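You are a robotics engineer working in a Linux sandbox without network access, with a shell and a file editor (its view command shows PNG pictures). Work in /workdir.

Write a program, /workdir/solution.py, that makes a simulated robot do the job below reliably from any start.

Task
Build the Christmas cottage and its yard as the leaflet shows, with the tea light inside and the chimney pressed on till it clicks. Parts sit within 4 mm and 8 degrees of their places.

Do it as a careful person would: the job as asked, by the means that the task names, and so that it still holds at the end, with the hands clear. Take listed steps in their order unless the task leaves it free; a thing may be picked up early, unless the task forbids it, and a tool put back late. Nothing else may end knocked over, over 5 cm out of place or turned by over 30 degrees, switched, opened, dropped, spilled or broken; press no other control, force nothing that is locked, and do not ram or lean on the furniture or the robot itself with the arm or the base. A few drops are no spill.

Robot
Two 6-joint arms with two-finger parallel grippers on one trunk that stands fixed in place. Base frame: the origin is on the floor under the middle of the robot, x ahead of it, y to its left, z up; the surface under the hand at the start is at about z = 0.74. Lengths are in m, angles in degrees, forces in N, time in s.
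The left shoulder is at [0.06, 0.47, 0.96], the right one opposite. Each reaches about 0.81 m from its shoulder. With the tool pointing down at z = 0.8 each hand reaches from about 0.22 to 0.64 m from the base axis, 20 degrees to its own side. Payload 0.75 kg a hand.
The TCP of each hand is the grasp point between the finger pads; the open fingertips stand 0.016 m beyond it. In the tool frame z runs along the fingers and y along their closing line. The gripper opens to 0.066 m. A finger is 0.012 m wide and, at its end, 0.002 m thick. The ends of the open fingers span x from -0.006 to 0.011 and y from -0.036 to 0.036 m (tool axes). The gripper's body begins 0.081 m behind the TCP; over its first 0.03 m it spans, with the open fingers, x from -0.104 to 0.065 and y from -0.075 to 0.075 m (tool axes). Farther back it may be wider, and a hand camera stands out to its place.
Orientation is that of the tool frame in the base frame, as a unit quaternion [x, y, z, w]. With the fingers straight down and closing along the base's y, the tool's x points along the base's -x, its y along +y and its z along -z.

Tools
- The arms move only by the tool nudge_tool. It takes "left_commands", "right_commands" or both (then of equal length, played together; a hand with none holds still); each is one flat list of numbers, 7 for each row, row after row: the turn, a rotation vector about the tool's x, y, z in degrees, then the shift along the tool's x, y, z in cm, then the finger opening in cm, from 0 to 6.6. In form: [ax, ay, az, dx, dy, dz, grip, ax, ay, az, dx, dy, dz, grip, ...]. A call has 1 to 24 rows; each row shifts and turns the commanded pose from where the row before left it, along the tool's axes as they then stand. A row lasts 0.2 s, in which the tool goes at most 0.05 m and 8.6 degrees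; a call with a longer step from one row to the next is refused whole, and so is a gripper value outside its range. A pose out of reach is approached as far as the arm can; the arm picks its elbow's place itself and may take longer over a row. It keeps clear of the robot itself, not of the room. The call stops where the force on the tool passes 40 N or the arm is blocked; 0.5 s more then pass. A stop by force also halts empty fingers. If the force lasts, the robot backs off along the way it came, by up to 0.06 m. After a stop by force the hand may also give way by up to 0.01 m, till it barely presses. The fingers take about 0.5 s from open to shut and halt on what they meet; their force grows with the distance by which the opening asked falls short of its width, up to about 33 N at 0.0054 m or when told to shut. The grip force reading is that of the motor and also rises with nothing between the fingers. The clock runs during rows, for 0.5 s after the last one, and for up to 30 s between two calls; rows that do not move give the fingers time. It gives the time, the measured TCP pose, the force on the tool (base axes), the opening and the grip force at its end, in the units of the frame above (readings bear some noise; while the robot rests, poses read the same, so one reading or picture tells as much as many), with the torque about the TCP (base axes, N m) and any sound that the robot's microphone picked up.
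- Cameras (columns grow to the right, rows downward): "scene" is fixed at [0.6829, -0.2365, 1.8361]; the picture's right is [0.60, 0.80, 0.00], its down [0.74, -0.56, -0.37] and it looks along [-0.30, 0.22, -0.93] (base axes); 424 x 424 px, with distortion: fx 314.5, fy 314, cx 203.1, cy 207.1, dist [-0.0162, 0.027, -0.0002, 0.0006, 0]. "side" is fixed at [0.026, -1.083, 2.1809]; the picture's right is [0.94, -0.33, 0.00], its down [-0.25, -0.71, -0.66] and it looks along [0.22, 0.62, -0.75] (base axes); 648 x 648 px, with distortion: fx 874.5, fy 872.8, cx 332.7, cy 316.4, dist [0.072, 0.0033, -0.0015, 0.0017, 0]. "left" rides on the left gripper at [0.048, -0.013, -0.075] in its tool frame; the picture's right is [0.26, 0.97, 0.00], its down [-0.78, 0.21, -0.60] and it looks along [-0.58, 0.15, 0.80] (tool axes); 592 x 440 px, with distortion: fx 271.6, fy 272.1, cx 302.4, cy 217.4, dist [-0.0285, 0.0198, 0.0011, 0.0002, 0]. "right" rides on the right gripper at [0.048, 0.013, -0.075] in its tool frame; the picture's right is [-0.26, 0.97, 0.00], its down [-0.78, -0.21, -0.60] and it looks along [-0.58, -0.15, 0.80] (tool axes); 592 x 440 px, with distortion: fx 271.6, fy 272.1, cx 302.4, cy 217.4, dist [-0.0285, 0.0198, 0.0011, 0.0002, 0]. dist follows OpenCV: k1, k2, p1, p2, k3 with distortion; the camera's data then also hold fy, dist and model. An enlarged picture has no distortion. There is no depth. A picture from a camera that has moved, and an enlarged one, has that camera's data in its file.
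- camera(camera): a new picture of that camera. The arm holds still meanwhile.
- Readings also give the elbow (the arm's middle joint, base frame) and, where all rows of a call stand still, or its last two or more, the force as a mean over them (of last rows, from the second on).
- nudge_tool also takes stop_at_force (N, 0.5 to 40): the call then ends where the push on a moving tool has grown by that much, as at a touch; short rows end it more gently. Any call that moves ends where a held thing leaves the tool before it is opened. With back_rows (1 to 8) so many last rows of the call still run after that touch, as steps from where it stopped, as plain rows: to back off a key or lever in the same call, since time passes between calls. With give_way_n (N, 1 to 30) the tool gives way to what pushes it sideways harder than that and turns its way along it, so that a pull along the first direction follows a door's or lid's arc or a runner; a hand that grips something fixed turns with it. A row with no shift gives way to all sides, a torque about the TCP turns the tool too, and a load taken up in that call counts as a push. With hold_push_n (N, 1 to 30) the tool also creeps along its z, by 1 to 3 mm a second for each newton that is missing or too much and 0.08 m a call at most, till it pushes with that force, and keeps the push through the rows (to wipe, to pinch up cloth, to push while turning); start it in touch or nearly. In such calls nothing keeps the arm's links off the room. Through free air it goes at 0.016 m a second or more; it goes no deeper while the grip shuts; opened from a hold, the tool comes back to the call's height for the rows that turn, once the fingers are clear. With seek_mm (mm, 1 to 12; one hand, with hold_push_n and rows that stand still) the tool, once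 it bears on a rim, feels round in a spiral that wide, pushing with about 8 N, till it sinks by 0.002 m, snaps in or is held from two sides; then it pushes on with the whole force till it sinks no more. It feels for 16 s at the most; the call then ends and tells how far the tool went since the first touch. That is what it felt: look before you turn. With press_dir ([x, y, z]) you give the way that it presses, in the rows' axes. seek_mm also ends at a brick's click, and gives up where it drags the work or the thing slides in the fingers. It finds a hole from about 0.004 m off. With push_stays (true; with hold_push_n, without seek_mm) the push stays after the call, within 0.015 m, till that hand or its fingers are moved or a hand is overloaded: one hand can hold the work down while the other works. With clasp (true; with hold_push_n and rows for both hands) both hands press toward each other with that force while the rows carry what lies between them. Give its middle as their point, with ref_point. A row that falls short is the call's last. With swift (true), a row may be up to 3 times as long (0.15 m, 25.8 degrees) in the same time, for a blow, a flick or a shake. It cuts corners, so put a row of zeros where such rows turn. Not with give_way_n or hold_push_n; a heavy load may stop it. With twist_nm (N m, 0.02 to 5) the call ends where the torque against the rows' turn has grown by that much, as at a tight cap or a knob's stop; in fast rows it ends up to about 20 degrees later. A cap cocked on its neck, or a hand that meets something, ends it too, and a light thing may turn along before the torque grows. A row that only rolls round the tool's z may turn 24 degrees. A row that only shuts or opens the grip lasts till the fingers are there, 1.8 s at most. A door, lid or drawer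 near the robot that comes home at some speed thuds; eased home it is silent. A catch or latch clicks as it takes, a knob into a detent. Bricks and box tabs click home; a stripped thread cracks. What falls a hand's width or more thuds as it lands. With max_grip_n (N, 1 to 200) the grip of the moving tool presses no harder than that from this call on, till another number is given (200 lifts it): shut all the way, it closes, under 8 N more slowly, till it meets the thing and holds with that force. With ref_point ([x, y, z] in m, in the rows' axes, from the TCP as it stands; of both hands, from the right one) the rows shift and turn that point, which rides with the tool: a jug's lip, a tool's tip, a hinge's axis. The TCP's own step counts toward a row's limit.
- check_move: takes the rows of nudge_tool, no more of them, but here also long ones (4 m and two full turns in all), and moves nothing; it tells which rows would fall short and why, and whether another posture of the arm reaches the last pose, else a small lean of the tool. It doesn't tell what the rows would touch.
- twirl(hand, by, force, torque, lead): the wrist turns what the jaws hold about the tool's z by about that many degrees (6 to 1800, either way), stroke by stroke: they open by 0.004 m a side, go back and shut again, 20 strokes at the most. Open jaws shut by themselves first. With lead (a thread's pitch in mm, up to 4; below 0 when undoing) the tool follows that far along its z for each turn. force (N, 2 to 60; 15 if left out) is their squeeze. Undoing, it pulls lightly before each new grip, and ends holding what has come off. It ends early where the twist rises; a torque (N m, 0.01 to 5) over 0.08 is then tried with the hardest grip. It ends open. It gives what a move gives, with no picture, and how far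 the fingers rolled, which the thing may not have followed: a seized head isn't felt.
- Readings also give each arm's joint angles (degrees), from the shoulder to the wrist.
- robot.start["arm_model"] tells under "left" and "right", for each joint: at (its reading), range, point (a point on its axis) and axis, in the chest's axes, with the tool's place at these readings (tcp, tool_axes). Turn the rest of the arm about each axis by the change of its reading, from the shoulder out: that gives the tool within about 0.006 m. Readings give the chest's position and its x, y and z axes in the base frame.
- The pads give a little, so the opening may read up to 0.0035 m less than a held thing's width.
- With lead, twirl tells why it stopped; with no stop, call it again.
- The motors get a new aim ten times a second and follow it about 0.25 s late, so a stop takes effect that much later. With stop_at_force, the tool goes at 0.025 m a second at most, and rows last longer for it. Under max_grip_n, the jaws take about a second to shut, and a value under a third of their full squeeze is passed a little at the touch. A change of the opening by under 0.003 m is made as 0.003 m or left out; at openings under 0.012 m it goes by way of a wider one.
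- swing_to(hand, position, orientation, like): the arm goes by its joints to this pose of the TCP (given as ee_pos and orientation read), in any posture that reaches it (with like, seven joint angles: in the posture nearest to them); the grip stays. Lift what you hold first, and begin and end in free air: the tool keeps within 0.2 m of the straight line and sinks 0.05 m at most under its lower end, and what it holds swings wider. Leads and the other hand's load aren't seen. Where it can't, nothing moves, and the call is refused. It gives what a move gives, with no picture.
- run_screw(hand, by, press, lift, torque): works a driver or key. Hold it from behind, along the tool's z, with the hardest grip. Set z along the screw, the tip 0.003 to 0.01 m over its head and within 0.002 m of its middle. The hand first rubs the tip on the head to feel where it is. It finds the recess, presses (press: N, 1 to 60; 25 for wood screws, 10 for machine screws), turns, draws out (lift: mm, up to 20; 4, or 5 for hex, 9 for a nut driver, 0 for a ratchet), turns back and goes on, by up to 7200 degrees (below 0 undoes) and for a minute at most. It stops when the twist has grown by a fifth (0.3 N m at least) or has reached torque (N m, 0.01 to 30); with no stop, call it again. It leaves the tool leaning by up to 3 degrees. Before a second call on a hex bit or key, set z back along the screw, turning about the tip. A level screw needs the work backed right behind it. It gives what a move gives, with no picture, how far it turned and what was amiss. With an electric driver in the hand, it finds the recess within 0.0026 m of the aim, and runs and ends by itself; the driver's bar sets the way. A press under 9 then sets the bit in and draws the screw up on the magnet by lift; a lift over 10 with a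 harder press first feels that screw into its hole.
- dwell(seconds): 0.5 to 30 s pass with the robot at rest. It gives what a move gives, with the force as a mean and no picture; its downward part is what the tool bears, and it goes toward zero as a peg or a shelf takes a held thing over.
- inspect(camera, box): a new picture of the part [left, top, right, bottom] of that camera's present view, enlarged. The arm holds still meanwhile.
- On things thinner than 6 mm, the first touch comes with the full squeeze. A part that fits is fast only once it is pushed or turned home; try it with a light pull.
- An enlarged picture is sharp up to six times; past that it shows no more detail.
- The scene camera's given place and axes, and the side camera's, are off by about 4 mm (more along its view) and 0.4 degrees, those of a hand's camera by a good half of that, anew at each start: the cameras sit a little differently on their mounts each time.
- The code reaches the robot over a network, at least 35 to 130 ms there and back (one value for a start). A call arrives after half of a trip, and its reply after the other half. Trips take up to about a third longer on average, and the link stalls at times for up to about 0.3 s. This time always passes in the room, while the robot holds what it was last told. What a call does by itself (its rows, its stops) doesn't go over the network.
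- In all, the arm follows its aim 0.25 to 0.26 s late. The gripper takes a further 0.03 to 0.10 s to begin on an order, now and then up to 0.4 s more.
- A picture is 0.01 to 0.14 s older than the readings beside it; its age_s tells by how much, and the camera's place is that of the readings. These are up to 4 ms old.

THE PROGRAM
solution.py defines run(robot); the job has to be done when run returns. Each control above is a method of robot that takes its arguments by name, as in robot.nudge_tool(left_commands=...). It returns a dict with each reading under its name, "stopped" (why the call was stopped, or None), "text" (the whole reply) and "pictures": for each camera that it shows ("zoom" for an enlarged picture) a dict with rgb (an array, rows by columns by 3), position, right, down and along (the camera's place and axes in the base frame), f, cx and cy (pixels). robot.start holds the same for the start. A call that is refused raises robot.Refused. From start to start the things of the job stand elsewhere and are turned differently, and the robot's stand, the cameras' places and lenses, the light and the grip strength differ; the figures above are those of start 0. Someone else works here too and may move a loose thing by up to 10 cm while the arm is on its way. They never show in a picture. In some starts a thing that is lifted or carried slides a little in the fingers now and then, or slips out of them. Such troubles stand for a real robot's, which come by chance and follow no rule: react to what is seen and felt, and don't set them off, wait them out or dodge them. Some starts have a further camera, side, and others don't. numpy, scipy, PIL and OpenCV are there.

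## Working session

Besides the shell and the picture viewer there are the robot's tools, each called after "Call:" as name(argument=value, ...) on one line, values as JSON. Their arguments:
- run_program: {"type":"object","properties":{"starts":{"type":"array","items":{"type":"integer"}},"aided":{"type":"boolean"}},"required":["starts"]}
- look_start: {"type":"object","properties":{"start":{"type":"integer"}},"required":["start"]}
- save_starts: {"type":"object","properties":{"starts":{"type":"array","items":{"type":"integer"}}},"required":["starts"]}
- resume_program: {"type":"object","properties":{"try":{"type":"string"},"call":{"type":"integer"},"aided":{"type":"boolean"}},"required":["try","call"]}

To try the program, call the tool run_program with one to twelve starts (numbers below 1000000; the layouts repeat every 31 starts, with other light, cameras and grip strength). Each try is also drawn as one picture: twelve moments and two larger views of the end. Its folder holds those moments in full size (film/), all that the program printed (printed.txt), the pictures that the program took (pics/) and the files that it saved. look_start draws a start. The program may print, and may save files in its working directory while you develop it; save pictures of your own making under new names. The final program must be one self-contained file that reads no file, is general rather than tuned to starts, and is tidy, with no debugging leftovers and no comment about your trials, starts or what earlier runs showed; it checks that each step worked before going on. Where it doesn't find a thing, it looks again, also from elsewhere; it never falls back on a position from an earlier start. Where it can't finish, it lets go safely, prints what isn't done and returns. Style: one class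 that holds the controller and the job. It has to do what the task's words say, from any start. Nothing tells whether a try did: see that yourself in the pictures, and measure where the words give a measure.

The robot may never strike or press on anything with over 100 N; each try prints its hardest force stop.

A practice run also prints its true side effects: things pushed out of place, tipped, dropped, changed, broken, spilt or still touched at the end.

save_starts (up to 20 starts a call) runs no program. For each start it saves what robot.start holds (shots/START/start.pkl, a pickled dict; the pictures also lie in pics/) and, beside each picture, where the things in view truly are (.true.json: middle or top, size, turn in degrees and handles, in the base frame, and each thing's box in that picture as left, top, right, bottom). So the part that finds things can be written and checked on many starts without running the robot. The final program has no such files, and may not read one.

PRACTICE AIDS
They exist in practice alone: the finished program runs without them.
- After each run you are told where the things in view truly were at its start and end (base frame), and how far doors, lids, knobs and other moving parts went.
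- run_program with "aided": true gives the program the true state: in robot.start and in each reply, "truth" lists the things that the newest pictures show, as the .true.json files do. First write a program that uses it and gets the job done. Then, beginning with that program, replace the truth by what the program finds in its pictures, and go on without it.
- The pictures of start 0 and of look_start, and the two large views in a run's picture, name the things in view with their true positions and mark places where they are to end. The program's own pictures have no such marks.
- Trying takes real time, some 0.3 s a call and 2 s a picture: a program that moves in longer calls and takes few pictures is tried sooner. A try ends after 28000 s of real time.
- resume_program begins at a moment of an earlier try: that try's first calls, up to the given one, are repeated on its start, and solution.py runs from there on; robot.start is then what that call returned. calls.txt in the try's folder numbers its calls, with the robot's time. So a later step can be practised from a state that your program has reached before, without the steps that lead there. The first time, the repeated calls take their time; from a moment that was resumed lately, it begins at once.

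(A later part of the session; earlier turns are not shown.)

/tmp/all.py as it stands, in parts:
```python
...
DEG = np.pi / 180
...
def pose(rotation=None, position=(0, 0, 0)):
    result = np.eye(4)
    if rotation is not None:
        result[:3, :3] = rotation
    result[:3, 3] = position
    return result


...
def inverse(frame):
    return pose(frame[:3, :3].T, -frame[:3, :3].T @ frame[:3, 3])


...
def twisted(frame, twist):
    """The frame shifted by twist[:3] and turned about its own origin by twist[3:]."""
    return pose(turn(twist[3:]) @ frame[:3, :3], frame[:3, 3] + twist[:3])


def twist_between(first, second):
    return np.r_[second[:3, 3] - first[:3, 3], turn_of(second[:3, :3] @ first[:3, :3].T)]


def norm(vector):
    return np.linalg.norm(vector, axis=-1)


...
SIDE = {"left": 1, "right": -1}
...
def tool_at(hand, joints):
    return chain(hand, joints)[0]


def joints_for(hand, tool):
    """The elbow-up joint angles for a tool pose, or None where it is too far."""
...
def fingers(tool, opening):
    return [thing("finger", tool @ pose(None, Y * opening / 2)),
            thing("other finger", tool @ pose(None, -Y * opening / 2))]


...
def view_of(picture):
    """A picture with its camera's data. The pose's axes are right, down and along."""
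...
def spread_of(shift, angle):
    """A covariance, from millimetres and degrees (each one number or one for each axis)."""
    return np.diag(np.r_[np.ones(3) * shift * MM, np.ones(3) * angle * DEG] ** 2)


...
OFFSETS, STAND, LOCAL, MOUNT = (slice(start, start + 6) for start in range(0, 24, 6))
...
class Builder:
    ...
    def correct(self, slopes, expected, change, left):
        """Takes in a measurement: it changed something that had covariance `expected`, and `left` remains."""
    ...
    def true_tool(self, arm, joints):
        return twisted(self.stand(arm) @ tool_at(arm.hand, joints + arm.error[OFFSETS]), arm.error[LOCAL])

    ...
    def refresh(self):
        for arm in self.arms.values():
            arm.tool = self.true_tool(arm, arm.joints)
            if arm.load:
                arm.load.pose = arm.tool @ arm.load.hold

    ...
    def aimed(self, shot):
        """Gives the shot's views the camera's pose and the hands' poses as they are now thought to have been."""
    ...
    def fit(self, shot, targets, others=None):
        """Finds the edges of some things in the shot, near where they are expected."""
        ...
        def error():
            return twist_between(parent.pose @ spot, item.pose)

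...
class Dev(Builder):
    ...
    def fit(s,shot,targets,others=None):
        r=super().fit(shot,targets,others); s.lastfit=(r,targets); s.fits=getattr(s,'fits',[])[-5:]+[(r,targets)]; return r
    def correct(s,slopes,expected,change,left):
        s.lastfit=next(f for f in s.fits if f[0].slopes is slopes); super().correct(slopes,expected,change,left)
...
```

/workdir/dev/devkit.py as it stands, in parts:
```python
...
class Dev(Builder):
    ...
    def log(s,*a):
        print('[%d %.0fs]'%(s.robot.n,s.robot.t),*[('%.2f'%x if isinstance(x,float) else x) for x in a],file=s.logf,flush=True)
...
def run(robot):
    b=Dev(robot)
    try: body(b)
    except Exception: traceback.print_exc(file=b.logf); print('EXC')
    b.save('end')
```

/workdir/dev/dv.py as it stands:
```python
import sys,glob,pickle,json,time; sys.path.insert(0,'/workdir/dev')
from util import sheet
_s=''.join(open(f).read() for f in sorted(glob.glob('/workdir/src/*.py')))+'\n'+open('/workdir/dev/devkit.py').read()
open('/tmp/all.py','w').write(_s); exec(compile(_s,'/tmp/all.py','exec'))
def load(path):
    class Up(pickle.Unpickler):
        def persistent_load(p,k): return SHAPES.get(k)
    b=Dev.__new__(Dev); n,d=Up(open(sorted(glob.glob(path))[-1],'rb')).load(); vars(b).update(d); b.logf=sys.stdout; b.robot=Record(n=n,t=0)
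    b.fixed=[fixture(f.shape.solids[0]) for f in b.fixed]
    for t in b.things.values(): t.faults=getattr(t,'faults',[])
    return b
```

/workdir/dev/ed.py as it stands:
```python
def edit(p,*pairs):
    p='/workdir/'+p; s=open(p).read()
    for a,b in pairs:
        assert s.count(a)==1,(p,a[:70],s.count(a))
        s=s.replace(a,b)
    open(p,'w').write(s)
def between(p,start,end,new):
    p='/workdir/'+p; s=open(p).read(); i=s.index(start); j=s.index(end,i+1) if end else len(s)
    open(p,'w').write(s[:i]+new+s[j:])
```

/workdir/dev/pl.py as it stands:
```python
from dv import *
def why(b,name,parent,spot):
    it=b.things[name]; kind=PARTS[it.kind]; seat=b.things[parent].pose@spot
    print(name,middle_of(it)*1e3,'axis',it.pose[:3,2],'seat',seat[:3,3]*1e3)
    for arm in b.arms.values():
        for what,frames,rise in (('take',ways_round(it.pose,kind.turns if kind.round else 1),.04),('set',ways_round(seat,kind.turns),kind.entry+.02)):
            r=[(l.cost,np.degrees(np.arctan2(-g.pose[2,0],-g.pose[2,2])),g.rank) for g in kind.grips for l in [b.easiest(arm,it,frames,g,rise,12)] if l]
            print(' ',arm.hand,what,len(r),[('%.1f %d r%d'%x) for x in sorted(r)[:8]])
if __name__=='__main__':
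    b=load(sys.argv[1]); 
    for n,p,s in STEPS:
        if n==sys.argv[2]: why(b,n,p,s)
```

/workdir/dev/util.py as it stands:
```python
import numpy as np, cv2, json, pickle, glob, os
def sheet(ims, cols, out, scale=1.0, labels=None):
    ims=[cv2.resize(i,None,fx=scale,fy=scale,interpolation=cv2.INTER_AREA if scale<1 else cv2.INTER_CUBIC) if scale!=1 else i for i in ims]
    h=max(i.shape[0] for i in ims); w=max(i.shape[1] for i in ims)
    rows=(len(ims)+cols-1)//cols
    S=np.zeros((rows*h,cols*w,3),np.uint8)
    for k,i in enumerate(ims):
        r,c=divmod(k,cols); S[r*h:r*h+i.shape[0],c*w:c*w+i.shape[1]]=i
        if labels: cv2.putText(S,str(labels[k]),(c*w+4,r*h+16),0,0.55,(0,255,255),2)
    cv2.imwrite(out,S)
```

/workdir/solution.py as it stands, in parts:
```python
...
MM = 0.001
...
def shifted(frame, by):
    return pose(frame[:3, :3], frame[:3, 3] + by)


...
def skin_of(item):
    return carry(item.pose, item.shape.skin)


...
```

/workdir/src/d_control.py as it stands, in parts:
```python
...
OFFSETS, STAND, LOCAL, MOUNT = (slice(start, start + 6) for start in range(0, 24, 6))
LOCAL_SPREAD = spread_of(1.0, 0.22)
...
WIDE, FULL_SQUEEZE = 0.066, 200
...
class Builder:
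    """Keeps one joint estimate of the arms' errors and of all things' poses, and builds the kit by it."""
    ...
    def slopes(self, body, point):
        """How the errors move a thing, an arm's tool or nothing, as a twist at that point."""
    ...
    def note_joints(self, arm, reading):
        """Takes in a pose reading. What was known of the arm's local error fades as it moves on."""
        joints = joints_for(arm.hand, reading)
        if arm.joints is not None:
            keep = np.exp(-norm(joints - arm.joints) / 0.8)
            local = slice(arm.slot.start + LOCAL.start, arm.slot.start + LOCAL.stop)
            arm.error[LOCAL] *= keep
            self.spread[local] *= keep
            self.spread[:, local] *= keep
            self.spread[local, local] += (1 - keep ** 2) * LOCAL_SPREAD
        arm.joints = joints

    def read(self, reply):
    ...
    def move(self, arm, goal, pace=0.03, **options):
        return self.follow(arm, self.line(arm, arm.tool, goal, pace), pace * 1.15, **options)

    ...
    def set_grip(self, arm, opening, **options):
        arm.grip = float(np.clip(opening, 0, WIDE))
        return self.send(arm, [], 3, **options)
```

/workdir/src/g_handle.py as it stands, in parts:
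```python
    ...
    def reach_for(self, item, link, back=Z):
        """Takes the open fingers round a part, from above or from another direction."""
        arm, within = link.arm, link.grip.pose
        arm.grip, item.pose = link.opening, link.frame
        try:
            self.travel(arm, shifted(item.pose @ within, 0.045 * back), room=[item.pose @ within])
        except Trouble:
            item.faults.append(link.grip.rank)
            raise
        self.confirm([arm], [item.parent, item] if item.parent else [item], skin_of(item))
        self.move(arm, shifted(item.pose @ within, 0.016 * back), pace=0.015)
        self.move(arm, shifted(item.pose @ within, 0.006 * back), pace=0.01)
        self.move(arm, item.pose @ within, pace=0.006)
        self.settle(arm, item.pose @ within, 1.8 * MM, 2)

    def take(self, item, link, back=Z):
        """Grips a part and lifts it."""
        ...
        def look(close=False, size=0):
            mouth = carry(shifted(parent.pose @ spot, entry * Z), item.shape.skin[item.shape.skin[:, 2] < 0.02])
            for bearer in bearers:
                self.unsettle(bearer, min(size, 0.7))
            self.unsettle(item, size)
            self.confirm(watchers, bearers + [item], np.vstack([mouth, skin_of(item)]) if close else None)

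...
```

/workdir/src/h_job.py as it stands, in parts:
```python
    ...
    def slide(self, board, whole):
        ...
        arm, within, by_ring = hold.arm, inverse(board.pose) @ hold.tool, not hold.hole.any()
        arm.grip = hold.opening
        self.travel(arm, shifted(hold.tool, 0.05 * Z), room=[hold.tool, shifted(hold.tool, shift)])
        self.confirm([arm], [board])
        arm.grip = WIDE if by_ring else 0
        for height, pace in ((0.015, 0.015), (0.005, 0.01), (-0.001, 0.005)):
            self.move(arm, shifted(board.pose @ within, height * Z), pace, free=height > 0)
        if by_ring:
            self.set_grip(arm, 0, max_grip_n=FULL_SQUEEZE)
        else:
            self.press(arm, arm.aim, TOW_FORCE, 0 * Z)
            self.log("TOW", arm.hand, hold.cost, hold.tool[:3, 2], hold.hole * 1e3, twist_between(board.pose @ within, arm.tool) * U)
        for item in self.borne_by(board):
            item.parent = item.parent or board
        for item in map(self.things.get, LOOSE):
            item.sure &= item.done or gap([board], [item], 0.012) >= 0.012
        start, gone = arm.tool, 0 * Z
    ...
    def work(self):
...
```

```bash
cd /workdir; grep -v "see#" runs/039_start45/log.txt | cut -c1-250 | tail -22
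```

```text
[12 4s]   doubt
[12 4s]   doubt
[21 67s] [28, 50, 54, -1, 74, 28] [27.9 50.4 53.5 -1.  74.1 27.8] [27.9, 50.4, 0.0, 53.4, -0.9, 74.3, 27.8] [-5.3, -3.7, 1.2] [0.2978, -0.3442, 1.105] 0.91/131 [-4.  -4.6 -3.6 -0.6 -1.6 -0. ]
[23 70s] [28, 50, 54, -1, 74, 28] [27.9 50.4 53.5 -1.  74.1 27.8] [27.9, 50.4, 0.0, 53.4, -0.9, 74.3, 27.8] [-5.9, -3.2, 0.5] [0.2978, -0.3442, 1.105] 0.91/131 [-4.  -4.6 -3.7 -0.6 -1.6 -0. ]
[25 73s] [26, 58, 40, -4, 86, 86] [25.9 58.2 39.7 -4.1 85.8 85.9] [25.8, 58.3, 0.0, 39.4, -3.9, 86.1, 85.8] [4.0, 2.8, 1.6] [0.3181, -0.3448, 1.067] 0.89/177 [-2.  -5.2 -0.7 -0.1 -1.   0. ]
[27 76s] [26, 58, 40, -4, 86, 86] [25.9 58.2 39.7 -4.1 85.8 85.9] [25.8, 58.3, 0.0, 39.4, -3.9, 86.1, 85.8] [3.3, 1.6, 1.1] [0.3181, -0.3448, 1.067] 0.90/177 [-1.9 -5.1 -0.6 -0.1 -1.   0. ]
[29 78s] [26, 61, 34, -4, 90, 86] [26.3 60.1 35.9 -4.4 88.9 86. ] [26.3, 60.4, 0.0, 35.3, -4.2, 89.4, 85.9] [-12.9, -6.9, 0.0] [0.3201, -0.3418, 1.0571] 0.92/169 [ 2.  -8.  -1.5 -0.2 -0.8 -0.3]
[31 81s] [26, 61, 34, -4, 90, 86] [26.3 60.1 35.9 -4.4 88.9 86. ] [26.3, 60.4, 0.0, 35.3, -4.2, 89.4, 85.9] [-12.9, -6.4, -1.1] [0.3201, -0.3418, 1.0571] 0.91/169 [ 2.1 -8.  -1.4 -0.2 -0.7 -0.3]
[33 83s] [26, 65, 27, -4, 92, 86] [26.2 63.7 29.5 -4.3 90.8 86.3] [26.1, 64.2, 0.0, 28.5, -4.1, 91.5, 86.2] [-11.0, -4.9, 0.6] [0.3258, -0.3398, 1.0371] 0.94/128 [  7.6 -12.1  -0.8   0.1  -0.7  -0.7]
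[35 86s] [26, 65, 27, -4, 92, 86] [26.2 63.7 29.5 -4.3 90.8 86.3] [26.1, 64.2, 0.0, 28.5, -4.1, 91.5, 86.2] [-10.4, -4.8, 0.2] [0.3258, -0.3398, 1.0371] 0.93/128 [  7.6 -12.1  -1.    0.   -0.7  -0.7]
[37 91s] [26, 65, 27, -4, 92, 30] [26.2 66.8 23.7 -4.  93.7 30. ] [26.3, 67.1, 0.0, 23.1, -4.0, 94.2, 30.0] [-9.8, -4.8, 0.9] [0.3288, -0.338, 1.0223] 0.96/136 [ 11.9 -17.9  -5.2  -0.7  -1.5  -1.3]
[39 94s] [26, 65, 27, -4, 92, 30] [26.2 66.8 23.7 -4.  93.7 30. ] [26.3, 67.1, 0.0, 23.1, -4.0, 94.2, 30.0] [-11.3, -5.1, 0.6] [0.3288, -0.338, 1.0223] 0.96/136 [ 11.9 -17.9  -5.2  -0.7  -1.5  -1.3]
[41 97s] [26, 60, 27, -4, 92, 86] [25.9 58.4 29.9 -3.9 90.4 85.9] [25.8, 58.7, 0.0, 29.2, -3.7, 90.9, 85.8] [4.6, 1.9, -1.8] [0.319, -0.3448, 1.065] 0.94/143 [  6.7 -11.1   0.4  -0.1  -0.6  -0.6]
[43 100s] [26, 60, 27, -4, 92, 86] [25.9 58.4 29.9 -3.9 90.4 85.9] [25.8, 58.7, 0.0, 29.2, -3.7, 90.9, 85.8] [4.8, 1.5, -1.6] [0.319, -0.3448, 1.065] 0.94/142 [  6.8 -11.1   0.3  -0.1  -0.6  -0.6]
[45 102s] [30, 65, 27, -4, 92, 86] [30.1 64.7 27.8 -4.3 91.1 86.1] [30.1, 64.9, 0.0, 27.3, -4.0, 91.5, 86.0] [-12.3, -6.7, -0.9] [0.317, -0.3211, 1.0329] 0.84/201 [  8.9 -14.9  -4.1  -0.2  -0.6  -0.7]
[47 105s] [30, 65, 27, -4, 92, 86] [30.1 64.7 27.8 -4.3 91.2 86.1] [30.1, 65.0, 0.0, 27.2, -4.1, 91.6, 86.0] [-12.7, -7.5, 0.3] [0.317, -0.3211, 1.0329] 0.87/201 [  8.7 -14.9  -3.8  -0.2  -0.8  -0.7]
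[49 109s] [22, 65, 27, -4, 92, 86] [22.  65.6 25.8 -4.2 92.2 86. ] [22.0, 66.1, 0.0, 24.9, -4.0, 92.9, 85.9] [4.5, 0.8, 1.8] [0.3369, -0.3579, 1.027] 0.94/81 [ 10.2 -16.2  -3.7  -0.4  -0.4  -1. ]
[51 111s] [22, 65, 27, -4, 92, 86] [22.  65.6 25.9 -4.2 92.2 86. ] [22.0, 66.1, 0.0, 24.9, -4.1, 92.9, 85.9] [5.2, 3.0, 0.8] [0.3369, -0.3579, 1.027] 0.94/81 [ 10.3 -16.3  -3.7  -0.4  -0.4  -1. ]
[53 113s] [26, 65, 27, 4, 92, 86] [26.  64.6 28.   3.7 91.5 86.5] [26.0, 64.9, 0.0, 27.3, 3.9, 92.0, 86.5] [-0.2, -0.8, -2.8] [0.327, -0.3401, 1.0331] 0.90/199 [  7.8 -16.3  -2.5  -0.1  -1.7  -0.8]
[55 116s] [26, 65, 27, 4, 92, 86] [26.  64.6 28.   3.7 91.5 86.5] [26.0, 64.9, 0.0, 27.3, 3.9, 92.0, 86.5] [0.6, 0.8, -3.1] [0.327, -0.3401, 1.0331] 0.90/199 [  7.7 -16.3  -2.4  -0.   -1.7  -0.8]
[57 118s] [26, 58, 40, -4, 86, 86] [25.8 57.  42.1 -3.8 84.7 85.7] [25.8, 57.2, 0.0, 41.6, -3.6, 85.2, 85.6] [13.1, 5.8, -1.5] [0.3161, -0.3462, 1.073] 0.89/194 [-4.4 -3.7 -0.  -0.1 -1.3  0.2]
[59 121s] [26, 58, 40, -4, 86, 86] [25.8 57.  42.1 -3.8 84.7 85.7] [25.8, 57.2, 0.0, 41.6, -3.6, 85.1, 85.6] [13.9, 7.4, -0.5] [0.3161, -0.3462, 1.073] 0.89/194 [-4.4 -3.7  0.  -0.1 -1.4  0.2]
```

```bash
cd /workdir/dev && cat > t87.py <<'E'
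from dv import *
for p in sorted(glob.glob('/workdir/runs/03[038]_start*/cp_end*'))+glob.glob('/workdir/runs/039_start45/cp_end*'):
    b=load(p)
    for h,a in b.arms.items():
        a.error[12:18]=0
        q=np.array([26,58,42,-4,86,86])*DEG
        print(p.split('/')[3],h[0],(a.error[:6]/DEG).round(1),(a.error[6:12]*U).round(1),(twist_between(tool_at(h,q),b.true_tool(a,q))*U).round(1))
E
export OMP_NUM_THREADS=1; python t87.py 2>&1 | cut -c1-150 | awk 'NR>32 || NR%3==0'
```

```text
030_start17 l [-0.1  0.4 -0.4  0.6 -0.4  2.3] [ 4.1  0.2  1.5 -0.1 -0.1  0. ] [ 6.1 -1.5  0.6 -0.6 -0.5  2.5]
030_start18 r [ 0.1  0.2 -0.  -0.9  2.2  2.7] [ 2.6 -0.7  1.8 -0.1 -0.1  0. ] [-3.2 -6.4  1.7 -2.1  1.3 -2.6]
030_start20 l [-0.7 -0.2  0.1  1.6  0.8 -2.2] [ 4.6  1.   0.9 -0.2  0.2  0.1] [ 2.4  4.2  1.2 -1.4  1.7 -1. ]
030_start21 r [-1.4 -0.2 -0.3  6.3 -0.3  3.7] [-0.4 -2.6  1.   0.3  0.3 -0.2] [-1.1  4.6  3.   6.   2.  -6.4]
030_start23 l [-0.1  0.1  0.3  0.3 -1.4 -1.1] [-2.6  3.   1.  -0.1 -0.4  0. ] [ 1.   1.3  1.1 -0.8 -1.  -1.1]
033_start24 r [-0.8  0.1  0.   3.   0.2 -1.4] [ 0.5 -1.6  1.8  0.1 -0.1 -0.1] [-1.  -1.   1.5  2.8  1.6 -0.2]
033_start26 l [-0.7 -0.  -0.4  1.9 -1.3  3.9] [-3.7 -0.2  0.6 -0.3  0.3  0.1] [ 1.7 -2.   0.8 -2.5 -0.8  5. ]
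033_start27 r [-0.6  0.1  0.1  1.9  1.3 -1.8] [ 7.7 -3.2  0.3  0.3 -0.2 -0.1] [ 3.4 -4.6  2.   1.5  2.1  0.8]
033_start29 l [-0.  -0.1  0.5  0.1  1.1 -5.4] [ 4.9  1.3  1.1 -0.2 -0.   0. ] [-0.2  3.4  1.   0.   1.9 -5.2]
033_start30 r [ 0.5  0.  -0.4 -2.3  0.5 -4.2] [-0.4  3.7  0.6 -0.2  0.2  0.1] [ 0.5  1.   0.8 -2.  -0.2  5.1]
038_start112 l [-0.1  0.2 -0.4  0.4  0.   2.4] [-0.   2.1  1.1  0.1  0.1  0. ] [ 1.   1.8  0.6 -0.2 -0.2  2.6]
038_start112 r [ 0.2  0.1  0.  -0.8 -1.3 -0.4] [-2.   1.8  2.  -0.1 -0.   0. ] [ 2.   3.3  0.3 -0.2 -1.4  0.9]
038_start122 l [-0.3 -0.1  0.3  0.   1.1 -5.4] [ 5.9  0.   1.1 -0.  -0.   0. ] [ 2.7  4.8  1.1  0.2  1.8 -5. ]
038_start122 r [-0.4  0.2 -0.2  2.3 -1.7  2.4] [-2.2 -2.5  0.7  0.2 -0.  -0.1] [ 2.2  3.5  0.5  2.8 -0.8 -3.2]
038_start38 l [-0.8  0.  -0.2  2.5  0.3 -2.6] [-0.3  1.9  1.7 -0.2  0.2  0.1] [-1.1  1.8  1.3 -2.6  1.6 -1.2]
038_start38 r [ 0.2 -0.1  0.1 -0.4 -2.4 -0.3] [-6.5 -0.2  1.5  0.   0.1  0. ] [ 0.5  4.   0.6  0.8 -2.2  0.7]
038_start45 l [ 0.6 -0.1  0.3 -4.   0.9  1.2] [ 5.3 -5.1  2.5  0.3  0.  -0.1] [ 5.1  3.5  2.8  4.4 -0.9 -0.1]
038_start45 r [ 1.   0.4 -0.1 -2.7 -5.1  1.7] [-7.6  0.4  2.1 -0.6 -0.3  0.2] [ 7.5  9.5 -1.2 -0.8 -5.9  0.5]
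038_start48 l [-0.5  0.3 -0.3  0.5 -0.5  2.2] [-1.   1.1  2.6 -0.1  0.   0.1] [ 2.5  3.7  0.8 -0.6 -0.4  2.8]
038_start48 r [-0.3  0.5 -0.2  2.5 -2.3  0.4] [ 0.2 -2.5  2.4  0.  -0.2 -0. ] [ 5.1  5.7 -0.4  3.1 -1.  -1. ]
038_start51 l [-0.4 -0.2  0.1  1.6  0.9 -2.3] [ 3.8  0.3  0.8 -0.1  0.1  0.1] [ 0.2  0.4  1.5 -1.4  1.7 -1.5]
038_start51 r [ 0.8 -0.1  0.3 -3.3 -0.9  0. ] [-3.2  0.5  0.6 -0.1 -0.1  0.1] [ 0.6 -0.5  1.6 -2.7 -2.2  1.6]
038_start56 l [-0.9 -0.3 -0.1  3.3 -2.4 -4.4] [-3.4  1.8  1.  -0.3  0.4  0.1] [ 3.4 -4.4  1.3 -4.7 -0.4 -2.9]
038_start56 r [-0.3 -0.  -0.4  0.5 -0.4 -1.8] [ 0.9 -1.   0.6  0.1  0.3 -0. ] [ 3.5 -0.9  0.5  0.9 -0.1  1.4]
038_start58 l [-0.5 -0.5 -0.5  1.9 -1.5 -0.5] [-6.7  1.7  1.5 -0.1  0.9  0.1] [-1.6 -3.3  0.8 -3.  -0.5  0.3]
038_start58 r [-0.5  0.   0.2  2.   1.3 -1.6] [ 6.6 -2.4  3.5  0.1  0.2 -0.1] [ 0.8 -3.9  1.9  1.4  2.5  0.6]
039_start45 l [ 0.5  0.2 -0.  -4.1  0.9  0.8] [ 1.1 -5.   0.9  0.1 -0.1 -0.1] [ 2.2  4.1  0.8  4.3 -1.  -0.4]
039_start45 r [ 1.2 -0.2 -0.2 -2.5 -3.6  2. ] [-4.3  3.1 -1.7 -0.1 -0.2  0.2] [ 6.5 14.3  2.6 -0.5 -5.   0.2]
```

```bash
cd /workdir/dev && cat > t88.py <<'E'
from dv import *
def pic(p):
    j=json.load(open(p)); j['rgb']=cv2.imread(p[:-4]+'png')[...,::-1]; return j
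for d in sorted(glob.glob('/workdir/runs/03[038]_start*')):
  b0=load(d+'/cp_end*')
  for h in SIDE:
    last=[]
    for p in sorted(glob.glob(d+'/pics/*_%s.json'%h)):
        j=json.load(open(p)); j['rgb']=np.zeros((440,592,3),np.uint8)
        q=joints_for(h,view_of(j).pose@inverse(b0.arms[h].lens))
        if q[2]>35*DEG or any(norm(q-l)<.2 for l in last): continue
        last.append(q)
        b=load(d+'/cp_end*'); a=b.arms[h]; b.keep=False
        v=view_of(pic(p)); a.joints=q; a.error[12:18]=0; b.refresh()
        shot=b.aimed(Record(camera=h,arm=a,views=[v],given=v.pose,moment=b.moment)); v.hands=fingers(a.tool,0.03); shot.moment=None
        T=[b.things[n] for n in ('board','rack')]
        loc=slice(a.slot.start+12,a.slot.start+18); before=a.tool.copy()
        raw=tool_at(h,q+a.error[:6]*[0,0,0,1,1,1])
        for s in (spread_of(6,1),spread_of(3,.5)):
            b.spread[loc,loc]+=s; r=b.fit(shot,T,b.fixed); b.correct(r.slopes,r.expected,r.change,r.spread); v.pose=a.tool@twisted(a.lens,a.error[MOUNT])
        if r.seen.sum()>40: print(d[-11:],h[0],p[-14:-5][-9:],(q/DEG).round(),'%.2f/%d'%(r.overall,r.seen.sum()),(twist_between(before,a.tool)*U).round(1)[[0,1,2,5]],'pred',(twist_between(before,raw)*U).round(1)[[0,1,2,5]])
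E
export OMP_NUM_THREADS=1; timeout 550 python t88.py 2>&1 | cut -c1-170 | tail -50
```

```text
033_start28 l /631_left [  43.   46.   34.    3.  101. -158.] 0.92/43 [-0.4 -0.2  0.3  0.1] pred [4.8 8.  0.1 1. ]
033_start30 l /348_left [  -9.   61.   32.   49.   96. -100.] 0.66/115 [ 4.4  4.1 -5.9  0. ] pred [ 4.8 17.9 -0.5  1.7]
033_start30 l /407_left [  56.   56.   28.  -11.   84. -129.] 0.83/51 [ 0.  -0.8  0.3  0.2] pred [18.4 12.3  2.7  1.7]
38_start122 l /250_left [ 47.  58.  34.   8.  73. -27.] 0.78/60 [ 0.3 -1.4  0.5 -0. ] pred [-7.8 -3.  -0.4 -0.3]
38_start122 l /451_left [ -9.  56.  34.  19.  87. -83.] 0.70/84 [-0.   0.5  0.4  0. ] pred [-4.8 -3.  -0.5 -0.3]
038_start38 l /613_left [ 52.  47.  33.  -4. 100. 160.] 0.93/55 [0.4 0.5 1.1 0.2] pred [-7.  -7.  -3.  -0.9]
038_start45 r 584_right [26. 65. 28. -4. 92. 86.] 0.78/86 [ 7.4 -1.4  4.4 -0.4] pred [ 12.7 -10.3   1.1  -1.2]
```

```bash
cd /workdir
cat > /tmp/e.py <<'E'
import sys; sys.path.insert(0,'/workdir/dev')
from ed import *
edit('src/d_control.py',
('''        """Takes in a pose reading. What was known of the arm's local error fades as it moves on."""
        joints = joints_for(arm.hand, reading)
        if arm.joints is not None:
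''','''        """Takes in a pose reading. What was known of the arm's local error fades as it moves on.

        Near full stretch, the wrist's errors may tell without those of the other joints, which elsewhere make up for them.
        """
        joints = joints_for(arm.hand, reading)
        if arm.joints is not None:
            bare = tool_at(arm.hand, joints + arm.error[OFFSETS] * [0, 0, 0, 1, 1, 1])
            stray = np.clip(1.5 - joints[2] / (30 * DEG), 0, 0.5) * (twist_between(self.true_tool(arm, joints), bare) + arm.error[LOCAL])
'''),
('(1 - keep ** 2) * LOCAL_SPREAD','(1 - keep ** 2) * (LOCAL_SPREAD + np.outer(stray, stray))'))
edit('src/g_handle.py',
('''        self.move(arm, shifted(item.pose @ within, 0.016 * back), pace=0.015)
''','''        self.move(arm, shifted(item.pose @ within, 0.016 * back), pace=0.015)
        apart = (self.slopes(item, arm.tool[:3, 3]) - self.slopes(arm, arm.tool[:3, 3]))[:3]
        if np.trace(apart @ self.spread @ apart.T) > (2 * MM) ** 2:
            self.log("AGAIN", np.sqrt(np.trace(apart @ self.spread @ apart.T)) * 1e3, arm.joints / DEG)
            self.look([arm], [], skin_of(item))
'''))
edit('src/h_job.py',('self.set_grip(arm, 0, max_grip_n=FULL_SQUEEZE)','self.set_grip(arm, 0, max_grip_n=25)'))
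E
python /tmp/e.py
cat > dev/build.py <<'E'
import sys,glob,ast
src=''.join(open(f).read()+'\n'*(f.split('/')[-1][0] in 'efg') for f in sorted(glob.glob('/workdir/src/*.py')))
out='/workdir/solution.py'
if len(sys.argv)>1 and not sys.argv[1].startswith('/'):
    src+='\n'+open('/workdir/dev/devkit.py').read()+'\n'+open('/workdir/dev/'+sys.argv[1]+'.py').read()
else:
    if len(sys.argv)>1: out=sys.argv[1]
    drop={k for n in ast.walk(ast.parse(src)) if isinstance(n,ast.Expr) and isinstance(n.value,ast.Call) and ast.unparse(n.value.func) in('self.log','self.note') for k in range(n.lineno,n.end_lineno+1)}
    src='\n'.join(l for k,l in enumerate(src.split('\n'),1) if k not in drop).rstrip()+'\n\n\ndef run(robot):\n    Builder(robot).work()\n'
open(out,'w').write(src.rstrip()+'\n')
compile(src,'solution.py','exec')
E
python dev/build.py /tmp/final.py; wc -l /tmp/final.py; grep -n "\bU\b" /tmp/final.py; awk 'length>130' /tmp/final.py | wc -l;  awk 'length>120' /tmp/final.py | wc -l; cat /tmp/mc_b.txt | grep -v " ok\| OK" | cut -c1-200 | head -24
```

```text
2437 /tmp/final.py
24
119
148 FAIL red tree 279s n=462 moved; T:moved; A:green tree; h:gree*3; F:chimney; A:red tree*4; T:no grip gets hold of the red tree*4; EXC
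149 FAIL tea light 90s n=126 moved; T:moved; A:tea light*5; T:no grip gets hold of the tea light*5; EXC
150 FAIL tea light 212s n=139 A:tea light*5; T:no grip gets hold of the tea light*5; EXC
157 FAIL chimney 154s n=315 A:chimney*5; T:no grip gets hold of the chimney*5; EXC
161 FAIL green tree 169s n=476 T:left; F:gable 2; h:gabl*2; h:wind; F:roof; h:roof; h:chim; A:green tree*5; T:no grip gets hold of the green tree*5; h:red ; EXC
175 FAIL red tree 161s n=380 A:tea light; moved; T:moved; A:red tree*5; T:no grip gets hold of the red tree*5; EXC
191 FAIL window wall 52s n=250 F:gable 2; h:gabl*2; T:left; A:window wall*5; T:no grip gets hold of the window wall*5; EXC
203 FAIL tea light 82s n=137 moved; T:moved; A:tea light*5; T:no grip gets hold of the tea light*5; EXC
205 FAIL tea light 106s n=134 A:tea light*5; T:no grip gets hold of the tea light*5; EXC
214 FAIL green tree 125s n=371 F:tea light; T:left; h:chim; A:green tree*5; T:no grip gets hold of the green tree*5; EXC
215 FAIL chimney 203s n=333 moved; T:moved; T:left*3; A:chimney*4; T:no grip gets hold of the chimney*4; EXC
223 FAIL window wall 48s n=238 h:gabl; T:left; A:window wall*5; T:no grip gets hold of the window wall*5; EXC
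226 FAIL tea light 91s n=145 A:tea light*5; T:no grip gets hold of the tea light*5; EXC
229 FAIL window wall 67s n=265 T:left; A:post 4; h:post; h:gabl; A:window wall*4; T:no grip gets hold of the window wall*4; EXC
240 FAIL pink tree 160s n=400 h:tea ; T:left*2; h:gree; A:pink tree*4; T:no grip gets hold of the pink tree*4; EXC
241 FAIL red tree 166s n=389 A:red tree*5; T:no grip gets hold of the red tree*5; EXC
242 FAIL window wall 47s n=236 T:left; A:window wall*5; T:no grip gets hold of the window wall*5; EXC
252 FAIL red tree 268s n=481 A:green tree; h:gree*2; F:chimney; h:chim; A:red tree*4; T:no grip gets hold of the red tree*4; EXC
259 FAIL tea light 187s n=136 A:tea light*5; T:no grip gets hold of the tea light*5; EXC
```

```bash
cd /workdir/dev && cat t75.py | head -40; for s in 148 149 150 157 161 175 191 203 205 214 215 223 226 229 240 241 242 252 259; do echo -n "$s: "; head -1 /tmp/mc/$s.txt | cut -c1-150; done; ls /tmp/mc/149_*
```

```text
from t71 import *
from pl import why
b=load('/tmp/mc/%s.pkl'%sys.argv[1])
if len(sys.argv)>2:
    st=next(s for s in STEPS if s[0]==sys.argv[2]); why(b,*st); it=b.things[st[0]]
    if len(sys.argv)>3: it.pose=b.things[st[1]].pose@st[2]
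    reasons(b,it)
else:
    hand,goal,alone=b.lastgoal; arm=b.arms[hand]; O=b.obstacles(arm)
    near=lambda t:'%.0f %s-%s'%min((gap([p],[o],.05)*1e3,p.name,o.name) for o in O for p in b.bulk(arm,t))
    print(hand,alone,'from',arm.tool[:3,3],arm.tool[:3,2],arm.joints/DEG,near(arm.tool),'\n to',goal[:3,3],goal[:3,2],b.joints_to(arm,goal)/DEG,near(goal),'\n other',b.partner(arm).tool[:3,3],b.partner(arm).tool[:3,2])
    for m in (.025,.012,.005): print(m,bool(b.route(arm,b.rest_pose(arm),m)),len(list(b.exits(arm,arm.tool,m))),len(list(b.exits(arm,goal,m))))
148: [0] LAYOUT near 370 base [616. -16.]/-82; board [ 607. -323.]/-85; rack [559. 334.]/-81; roof [631. 275.]/-83; green tree [ 693. -224.]/0; pink tree [
149: [0] LAYOUT near 370 base [552.  51.]/173; board [ 602. -248.]/-87; rack [585. 391.]/-98; roof [648. 297.]/-106; green tree [ 693. -154.]/0; pink tree 
150: [0] LAYOUT near 370 base [563.  89.]/-84; board [ 594. -251.]/-96; rack [608. 396.]/-100; roof [669. 298.]/-110; green tree [ 697. -171.]/0; pink tree
157: [0] LAYOUT near 273 base [486. 116.]/-95; board [ 508. -180.]/-86; rack [444. 458.]/-101; roof [528. 384.]/-51; green tree [598. -84.]/0; pink tree [ 
161: [0] LAYOUT near 370 base [593.  22.]/-166; board [ 569. -286.]/-91; rack [600. 334.]/-98; roof [671. 226.]/-98; green tree [ 806. -260.]/101; pink tre
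175: [0] LAYOUT near 370 base [565. 119.]/79; board [ 582. -214.]/-89; rack [553. 452.]/-103; roof [614. 399.]/-28; green tree [ 675. -123.]/0; pink tree [
191: [0] LAYOUT near 323 base [504. -51.]/180; board [ 537. -363.]/-82; rack [558. 264.]/-96; roof [637. 200.]/-37; green tree [ 618. -261.]/0; pink tree [
203: [0] LAYOUT near 323 base [509. 130.]/-2; board [ 558. -201.]/-91; rack [543. 446.]/-79; roof [624. 399.]/-118; green tree [ 655. -113.]/0; pink tree [
205: [0] LAYOUT near 273 base [475. 114.]/-90; board [ 507. -203.]/-78; rack [488. 455.]/-100; roof [553. 343.]/-24; green tree [581. -95.]/0; pink tree [ 
214: [0] LAYOUT near 370 base [611.  84.]/-89; board [ 587. -271.]/-85; rack [595. 391.]/-91; roof [653. 344.]/1; green tree [ 812. -124.]/101; pink tree [
215: [0] LAYOUT near 370 base [568. 119.]/-97; board [ 554. -226.]/-93; rack [560. 443.]/-83; roof [665. 386.]/5; green tree [ 654. -141.]/0; pink tree [ 6
223: [0] LAYOUT near 370 base [577.  -7.]/177; board [ 603. -304.]/-105; rack [588. 337.]/-78; roof [704. 268.]/-115; green tree [ 718. -241.]/0; pink tree
226: [0] LAYOUT near 323 base [566.  -2.]/14; board [ 526. -286.]/-87; rack [510. 315.]/-91; roof [604. 253.]/-10; green tree [ 616. -191.]/0; pink tree [ 
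229: [0] LAYOUT near 370 base [545. -53.]/169; board [ 591. -372.]/-95; rack [563. 301.]/-89; roof [643. 224.]/3; green tree [ 694. -290.]/0; pink tree [ 8
240: [0] LAYOUT near 370 base [618.  70.]/-94; board [ 565. -247.]/-88; rack [551. 393.]/-94; roof [651. 323.]/-85; green tree [ 657. -153.]/0; pink tree [
241: [0] LAYOUT near 323 base [497. 119.]/-1; board [ 546. -181.]/-84; rack [520. 436.]/-102; roof [589. 339.]/-1; green tree [632. -82.]/0; pink tree [ 64
242: [0] LAYOUT near 323 base [563.  39.]/-167; board [ 492. -312.]/-88; rack [560. 353.]/-80; roof [646. 330.]/-21; green tree [ 585. -220.]/0; pink tree 
252: [0] LAYOUT near 323 base [557.  34.]/177; board [ 548. -262.]/-87; rack [496. 371.]/-95; roof [593. 283.]/24; green tree [ 638. -167.]/0; pink tree [ 
259: [0] LAYOUT near 323 base [499. 111.]/-90; board [ 542. -220.]/-76; rack [518. 445.]/-81; roof [584. 420.]/-2; green tree [ 613. -110.]/0; pink tree [ 
/tmp/mc/149_1.pkl
/tmp/mc/149_2.pkl
/tmp/mc/149_3.pkl
/tmp/mc/149_4.pkl
/tmp/mc/149_5.pkl
/tmp/mc/149_6.pkl
```

```bash
cd /workdir && python dev/build.py exp19 && cd dev && export OMP_NUM_THREADS=1 OPENBLAS_NUM_THREADS=1 && cat > /tmp/tri.sh <<'E'
grep FAIL /tmp/mc_b.txt | sed -E 's/^([0-9]+) FAIL ([a-z ]+[a-z0-9]) [0-9]+s.*/\1 \2/' | while read s n; do k=$(ls /tmp/mc/${s}_*.pkl | sed 's/.*_//;s/.pkl//' | sort -n | tail -1); echo "=== $s $n $(head -1 /tmp/mc/$s.txt | cut -d' ' -f3-4)"; timeout 300 python t75.py ${s}_$k "$n" 2>&1 | cut -c1-220 | head -8; done > /tmp/tri.txt
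E
timeout 560 bash /tmp/tri.sh; cat /tmp/tri.txt | head -90
```

```text
=== 148 red tree near 370
red tree [ 826.15 -236.85  753.18] axis [ 0.94  0.22 -0.24] seat [534.32 -53.88 760.  ]
  left take 0 []
  left set 0 []
  right take 0 []
  right set 35 ['0.1 -29 r2', '0.1 29 r1', '0.1 29 r2', '0.2 -20 r2', '0.2 -38 r2', '0.2 38 r1', '0.2 38 r2', '0.2 -38 r1']
=== 149 tea light near 370
tea light [ 792.9  -144.33  758.84] axis [ 0.66 -0.75  0.  ] seat [471.86   8.62 760.  ]
  left take 0 []
  left set 2 ['1.3 -10 r0', '2.4 10 r0']
  right take 0 []
  right set 3 ['2.2 -20 r0', '3.9 -10 r0', '4.9 10 r0']
=== 150 tea light near 370
tea light [ 795.63 -254.79  758.84] axis [ 0.81 -0.59  0.  ] seat [497.29  55.28 760.  ]
  left take 0 []
  left set 2 ['0.7 -10 r0', '1.4 10 r0']
  right take 0 []
  right set 0 []
=== 157 chimney near 273
chimney [701.58 -93.4  749.61] axis [ 0.96 -0.26  0.08] seat [413.85  97.81 880.5 ]
  left take 0 []
  left set 56 ['0.0 0 r0', '0.0 0 r1', '0.0 0 r2', '0.0 -10 r0', '0.0 -10 r1', '0.0 -10 r2', '0.0 10 r0', '0.0 10 r1']
  right take 0 []
  right set 38 ['0.2 -38 r0', '0.2 -38 r1', '0.2 38 r1', '0.2 38 r0', '0.2 -38 r2', '0.3 38 r2', '0.3 -45 r0', '0.3 -45 r1']
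=== 161 green tree near 370
green tree [ 806.29 -260.12  752.62] axis [ 0.98 -0.08 -0.19] seat [588.46 -14.57 760.  ]
  left take 0 []
  left set 0 []
  right take 0 []
  right set 5 ['2.0 52 r2', '2.8 45 r2', '2.8 -45 r2', '3.4 59 r2', '4.1 -38 r2']
    r t150 r3 down50 roll15 strain 1.0+0.7 far -0 board near 6.1 board
    r t-150 r3 down50 roll-15 strain 1.0+0.7 far -9 board near 5.6 board
=== 175 red tree near 370
red tree [ 821.55 -181.63  753.18] axis [ 0.97 -0.08 -0.24] seat [413.54 194.73 760.  ]
  left take 0 []
  left set 43 ['0.0 0 r2', '0.0 -10 r2', '0.0 10 r2', '0.1 -20 r2', '0.1 20 r2', '0.1 20 r1', '0.1 -29 r2', '0.1 29 r1']
  right take 0 []
  right set 0 []
=== 191 window wall near 323
window wall [467.66 219.81 793.  ] axis [0. 0. 1.] seat [424.13 -64.36 760.  ]
  left take 105 ['0.0 0 r0', '0.0 0 r0', '0.0 0 r1', '0.0 0 r1', '0.0 0 r2', '0.0 0 r2', '0.0 0 r3', '0.0 0 r3']
  left set 0 []
  right take 0 []
  right set 38 ['0.0 0 r3', '0.0 0 r3', '0.0 0 r4', '0.0 0 r4', '0.0 -10 r3', '0.0 -10 r4', '0.0 -10 r0', '0.0 -10 r0']
    l t-10 r0 down10 roll0 strain 0.0+0.0 far 30 base near 7.0 base
    l t-10 r0 down10 roll0 strain 0.0+0.0 far 30 base near 7.0 base
    l t-10 r1 down10 roll0 strain 0.0+0.0 far 30 base near 7.0 base
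=== 203 tea light near 323
tea light [ 746.58 -235.53  758.84] axis [ 0.48 -0.88  0.  ] seat [422.01  98.55 760.  ]
  left take 0 []
  left set 4 ['0.4 0 r0', '0.5 -10 r0', '1.0 10 r0', '2.2 -20 r0']
  right take 0 []
  right set 0 []
=== 205 tea light near 273
tea light [658.06 -76.2  758.84] axis [ 0.3  -0.95  0.  ] seat [413.67  71.65 760.  ]
  left take 0 []
  left set 4 ['0.4 0 r0', '0.5 -10 r0', '1.0 10 r0', '2.2 -20 r0']
  right take 0 []
  right set 1 ['2.4 -20 r0']
=== 214 green tree near 370
green tree [ 812.16 -124.1   752.62] axis [ 0.97  0.13 -0.19] seat [516.55 145.09 760.  ]
  left take 0 []
  left set 43 ['0.0 -10 r2', '0.0 10 r2', '0.0 10 r1', '0.1 -20 r2', '0.1 20 r1', '0.1 20 r2', '0.1 -20 r1', '0.1 -10 r1']
  right take 0 []
  right set 0 []
=== 215 chimney near 370
chimney [675.23 -36.49 749.61] axis [-0.97  0.24  0.08] seat [497.1  72.4 880.5]
  left take 0 []
  left set 53 ['0.1 -20 r0', '0.1 20 r0', '0.1 -20 r1', '0.1 20 r1', '0.1 20 r2', '0.1 -20 r2', '0.1 -29 r0', '0.1 -29 r1']
  right take 0 []
  right set 35 ['0.3 -45 r1', '0.3 -45 r0', '0.3 45 r0', '0.3 45 r1', '0.4 -45 r2', '0.4 -52 r0', '0.4 -52 r2', '0.4 45 r2']
=== 223 window wall near 370
window wall [515.03 266.62 793.  ] axis [0. 0. 1.] seat [470.64 -33.52 760.  ]
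  left take 90 ['0.0 0 r0', '0.0 0 r0', '0.0 0 r1', '0.0 0 r1', '0.0 0 r2', '0.0 0 r2', '0.0 0 r3', '0.0 0 r3']
  left set 0 []
  right take 0 []
  right set 22 ['0.6 -20 r3', '0.6 -20 r4', '0.6 -29 r3', '0.6 -29 r4', '0.7 -20 r0', '0.7 -20 r0', '1.1 -10 r3', '1.1 -10 r4']
    l t-10 r0 down10 roll0 strain 0.0+0.0 far 30 base near 7.0 base
    l t-10 r0 down10 roll0 strain 0.0+0.0 far 30 base near 7.0 base
    l t-10 r1 down10 roll0 strain 0.0+0.0 far 30 base near 7.0 base
=== 226 tea light near 323
tea light [ 699.37 -139.78  753.41] axis [-0.41  0.58 -0.71] seat [428.37  62.96 760.  ]
  left take 0 []
  left set 4 ['0.4 0 r0', '0.5 -10 r0', '1.0 10 r0', '2.2 -20 r0']
  right take 0 []
  right set 0 []
    r t105 r0 down48 roll-30 strain 0.5+0.3 far -24 green tree near -13.1 green tree
    r t-105 r0 down48 roll30 strain 0.5+0.3 far -26 green tree near -13.1 green tree
    r t105 r1 down48 roll-30 strain 0.5+0.3 far -26 green tree near -13.0 green tree
=== 229 window wall near 370
```

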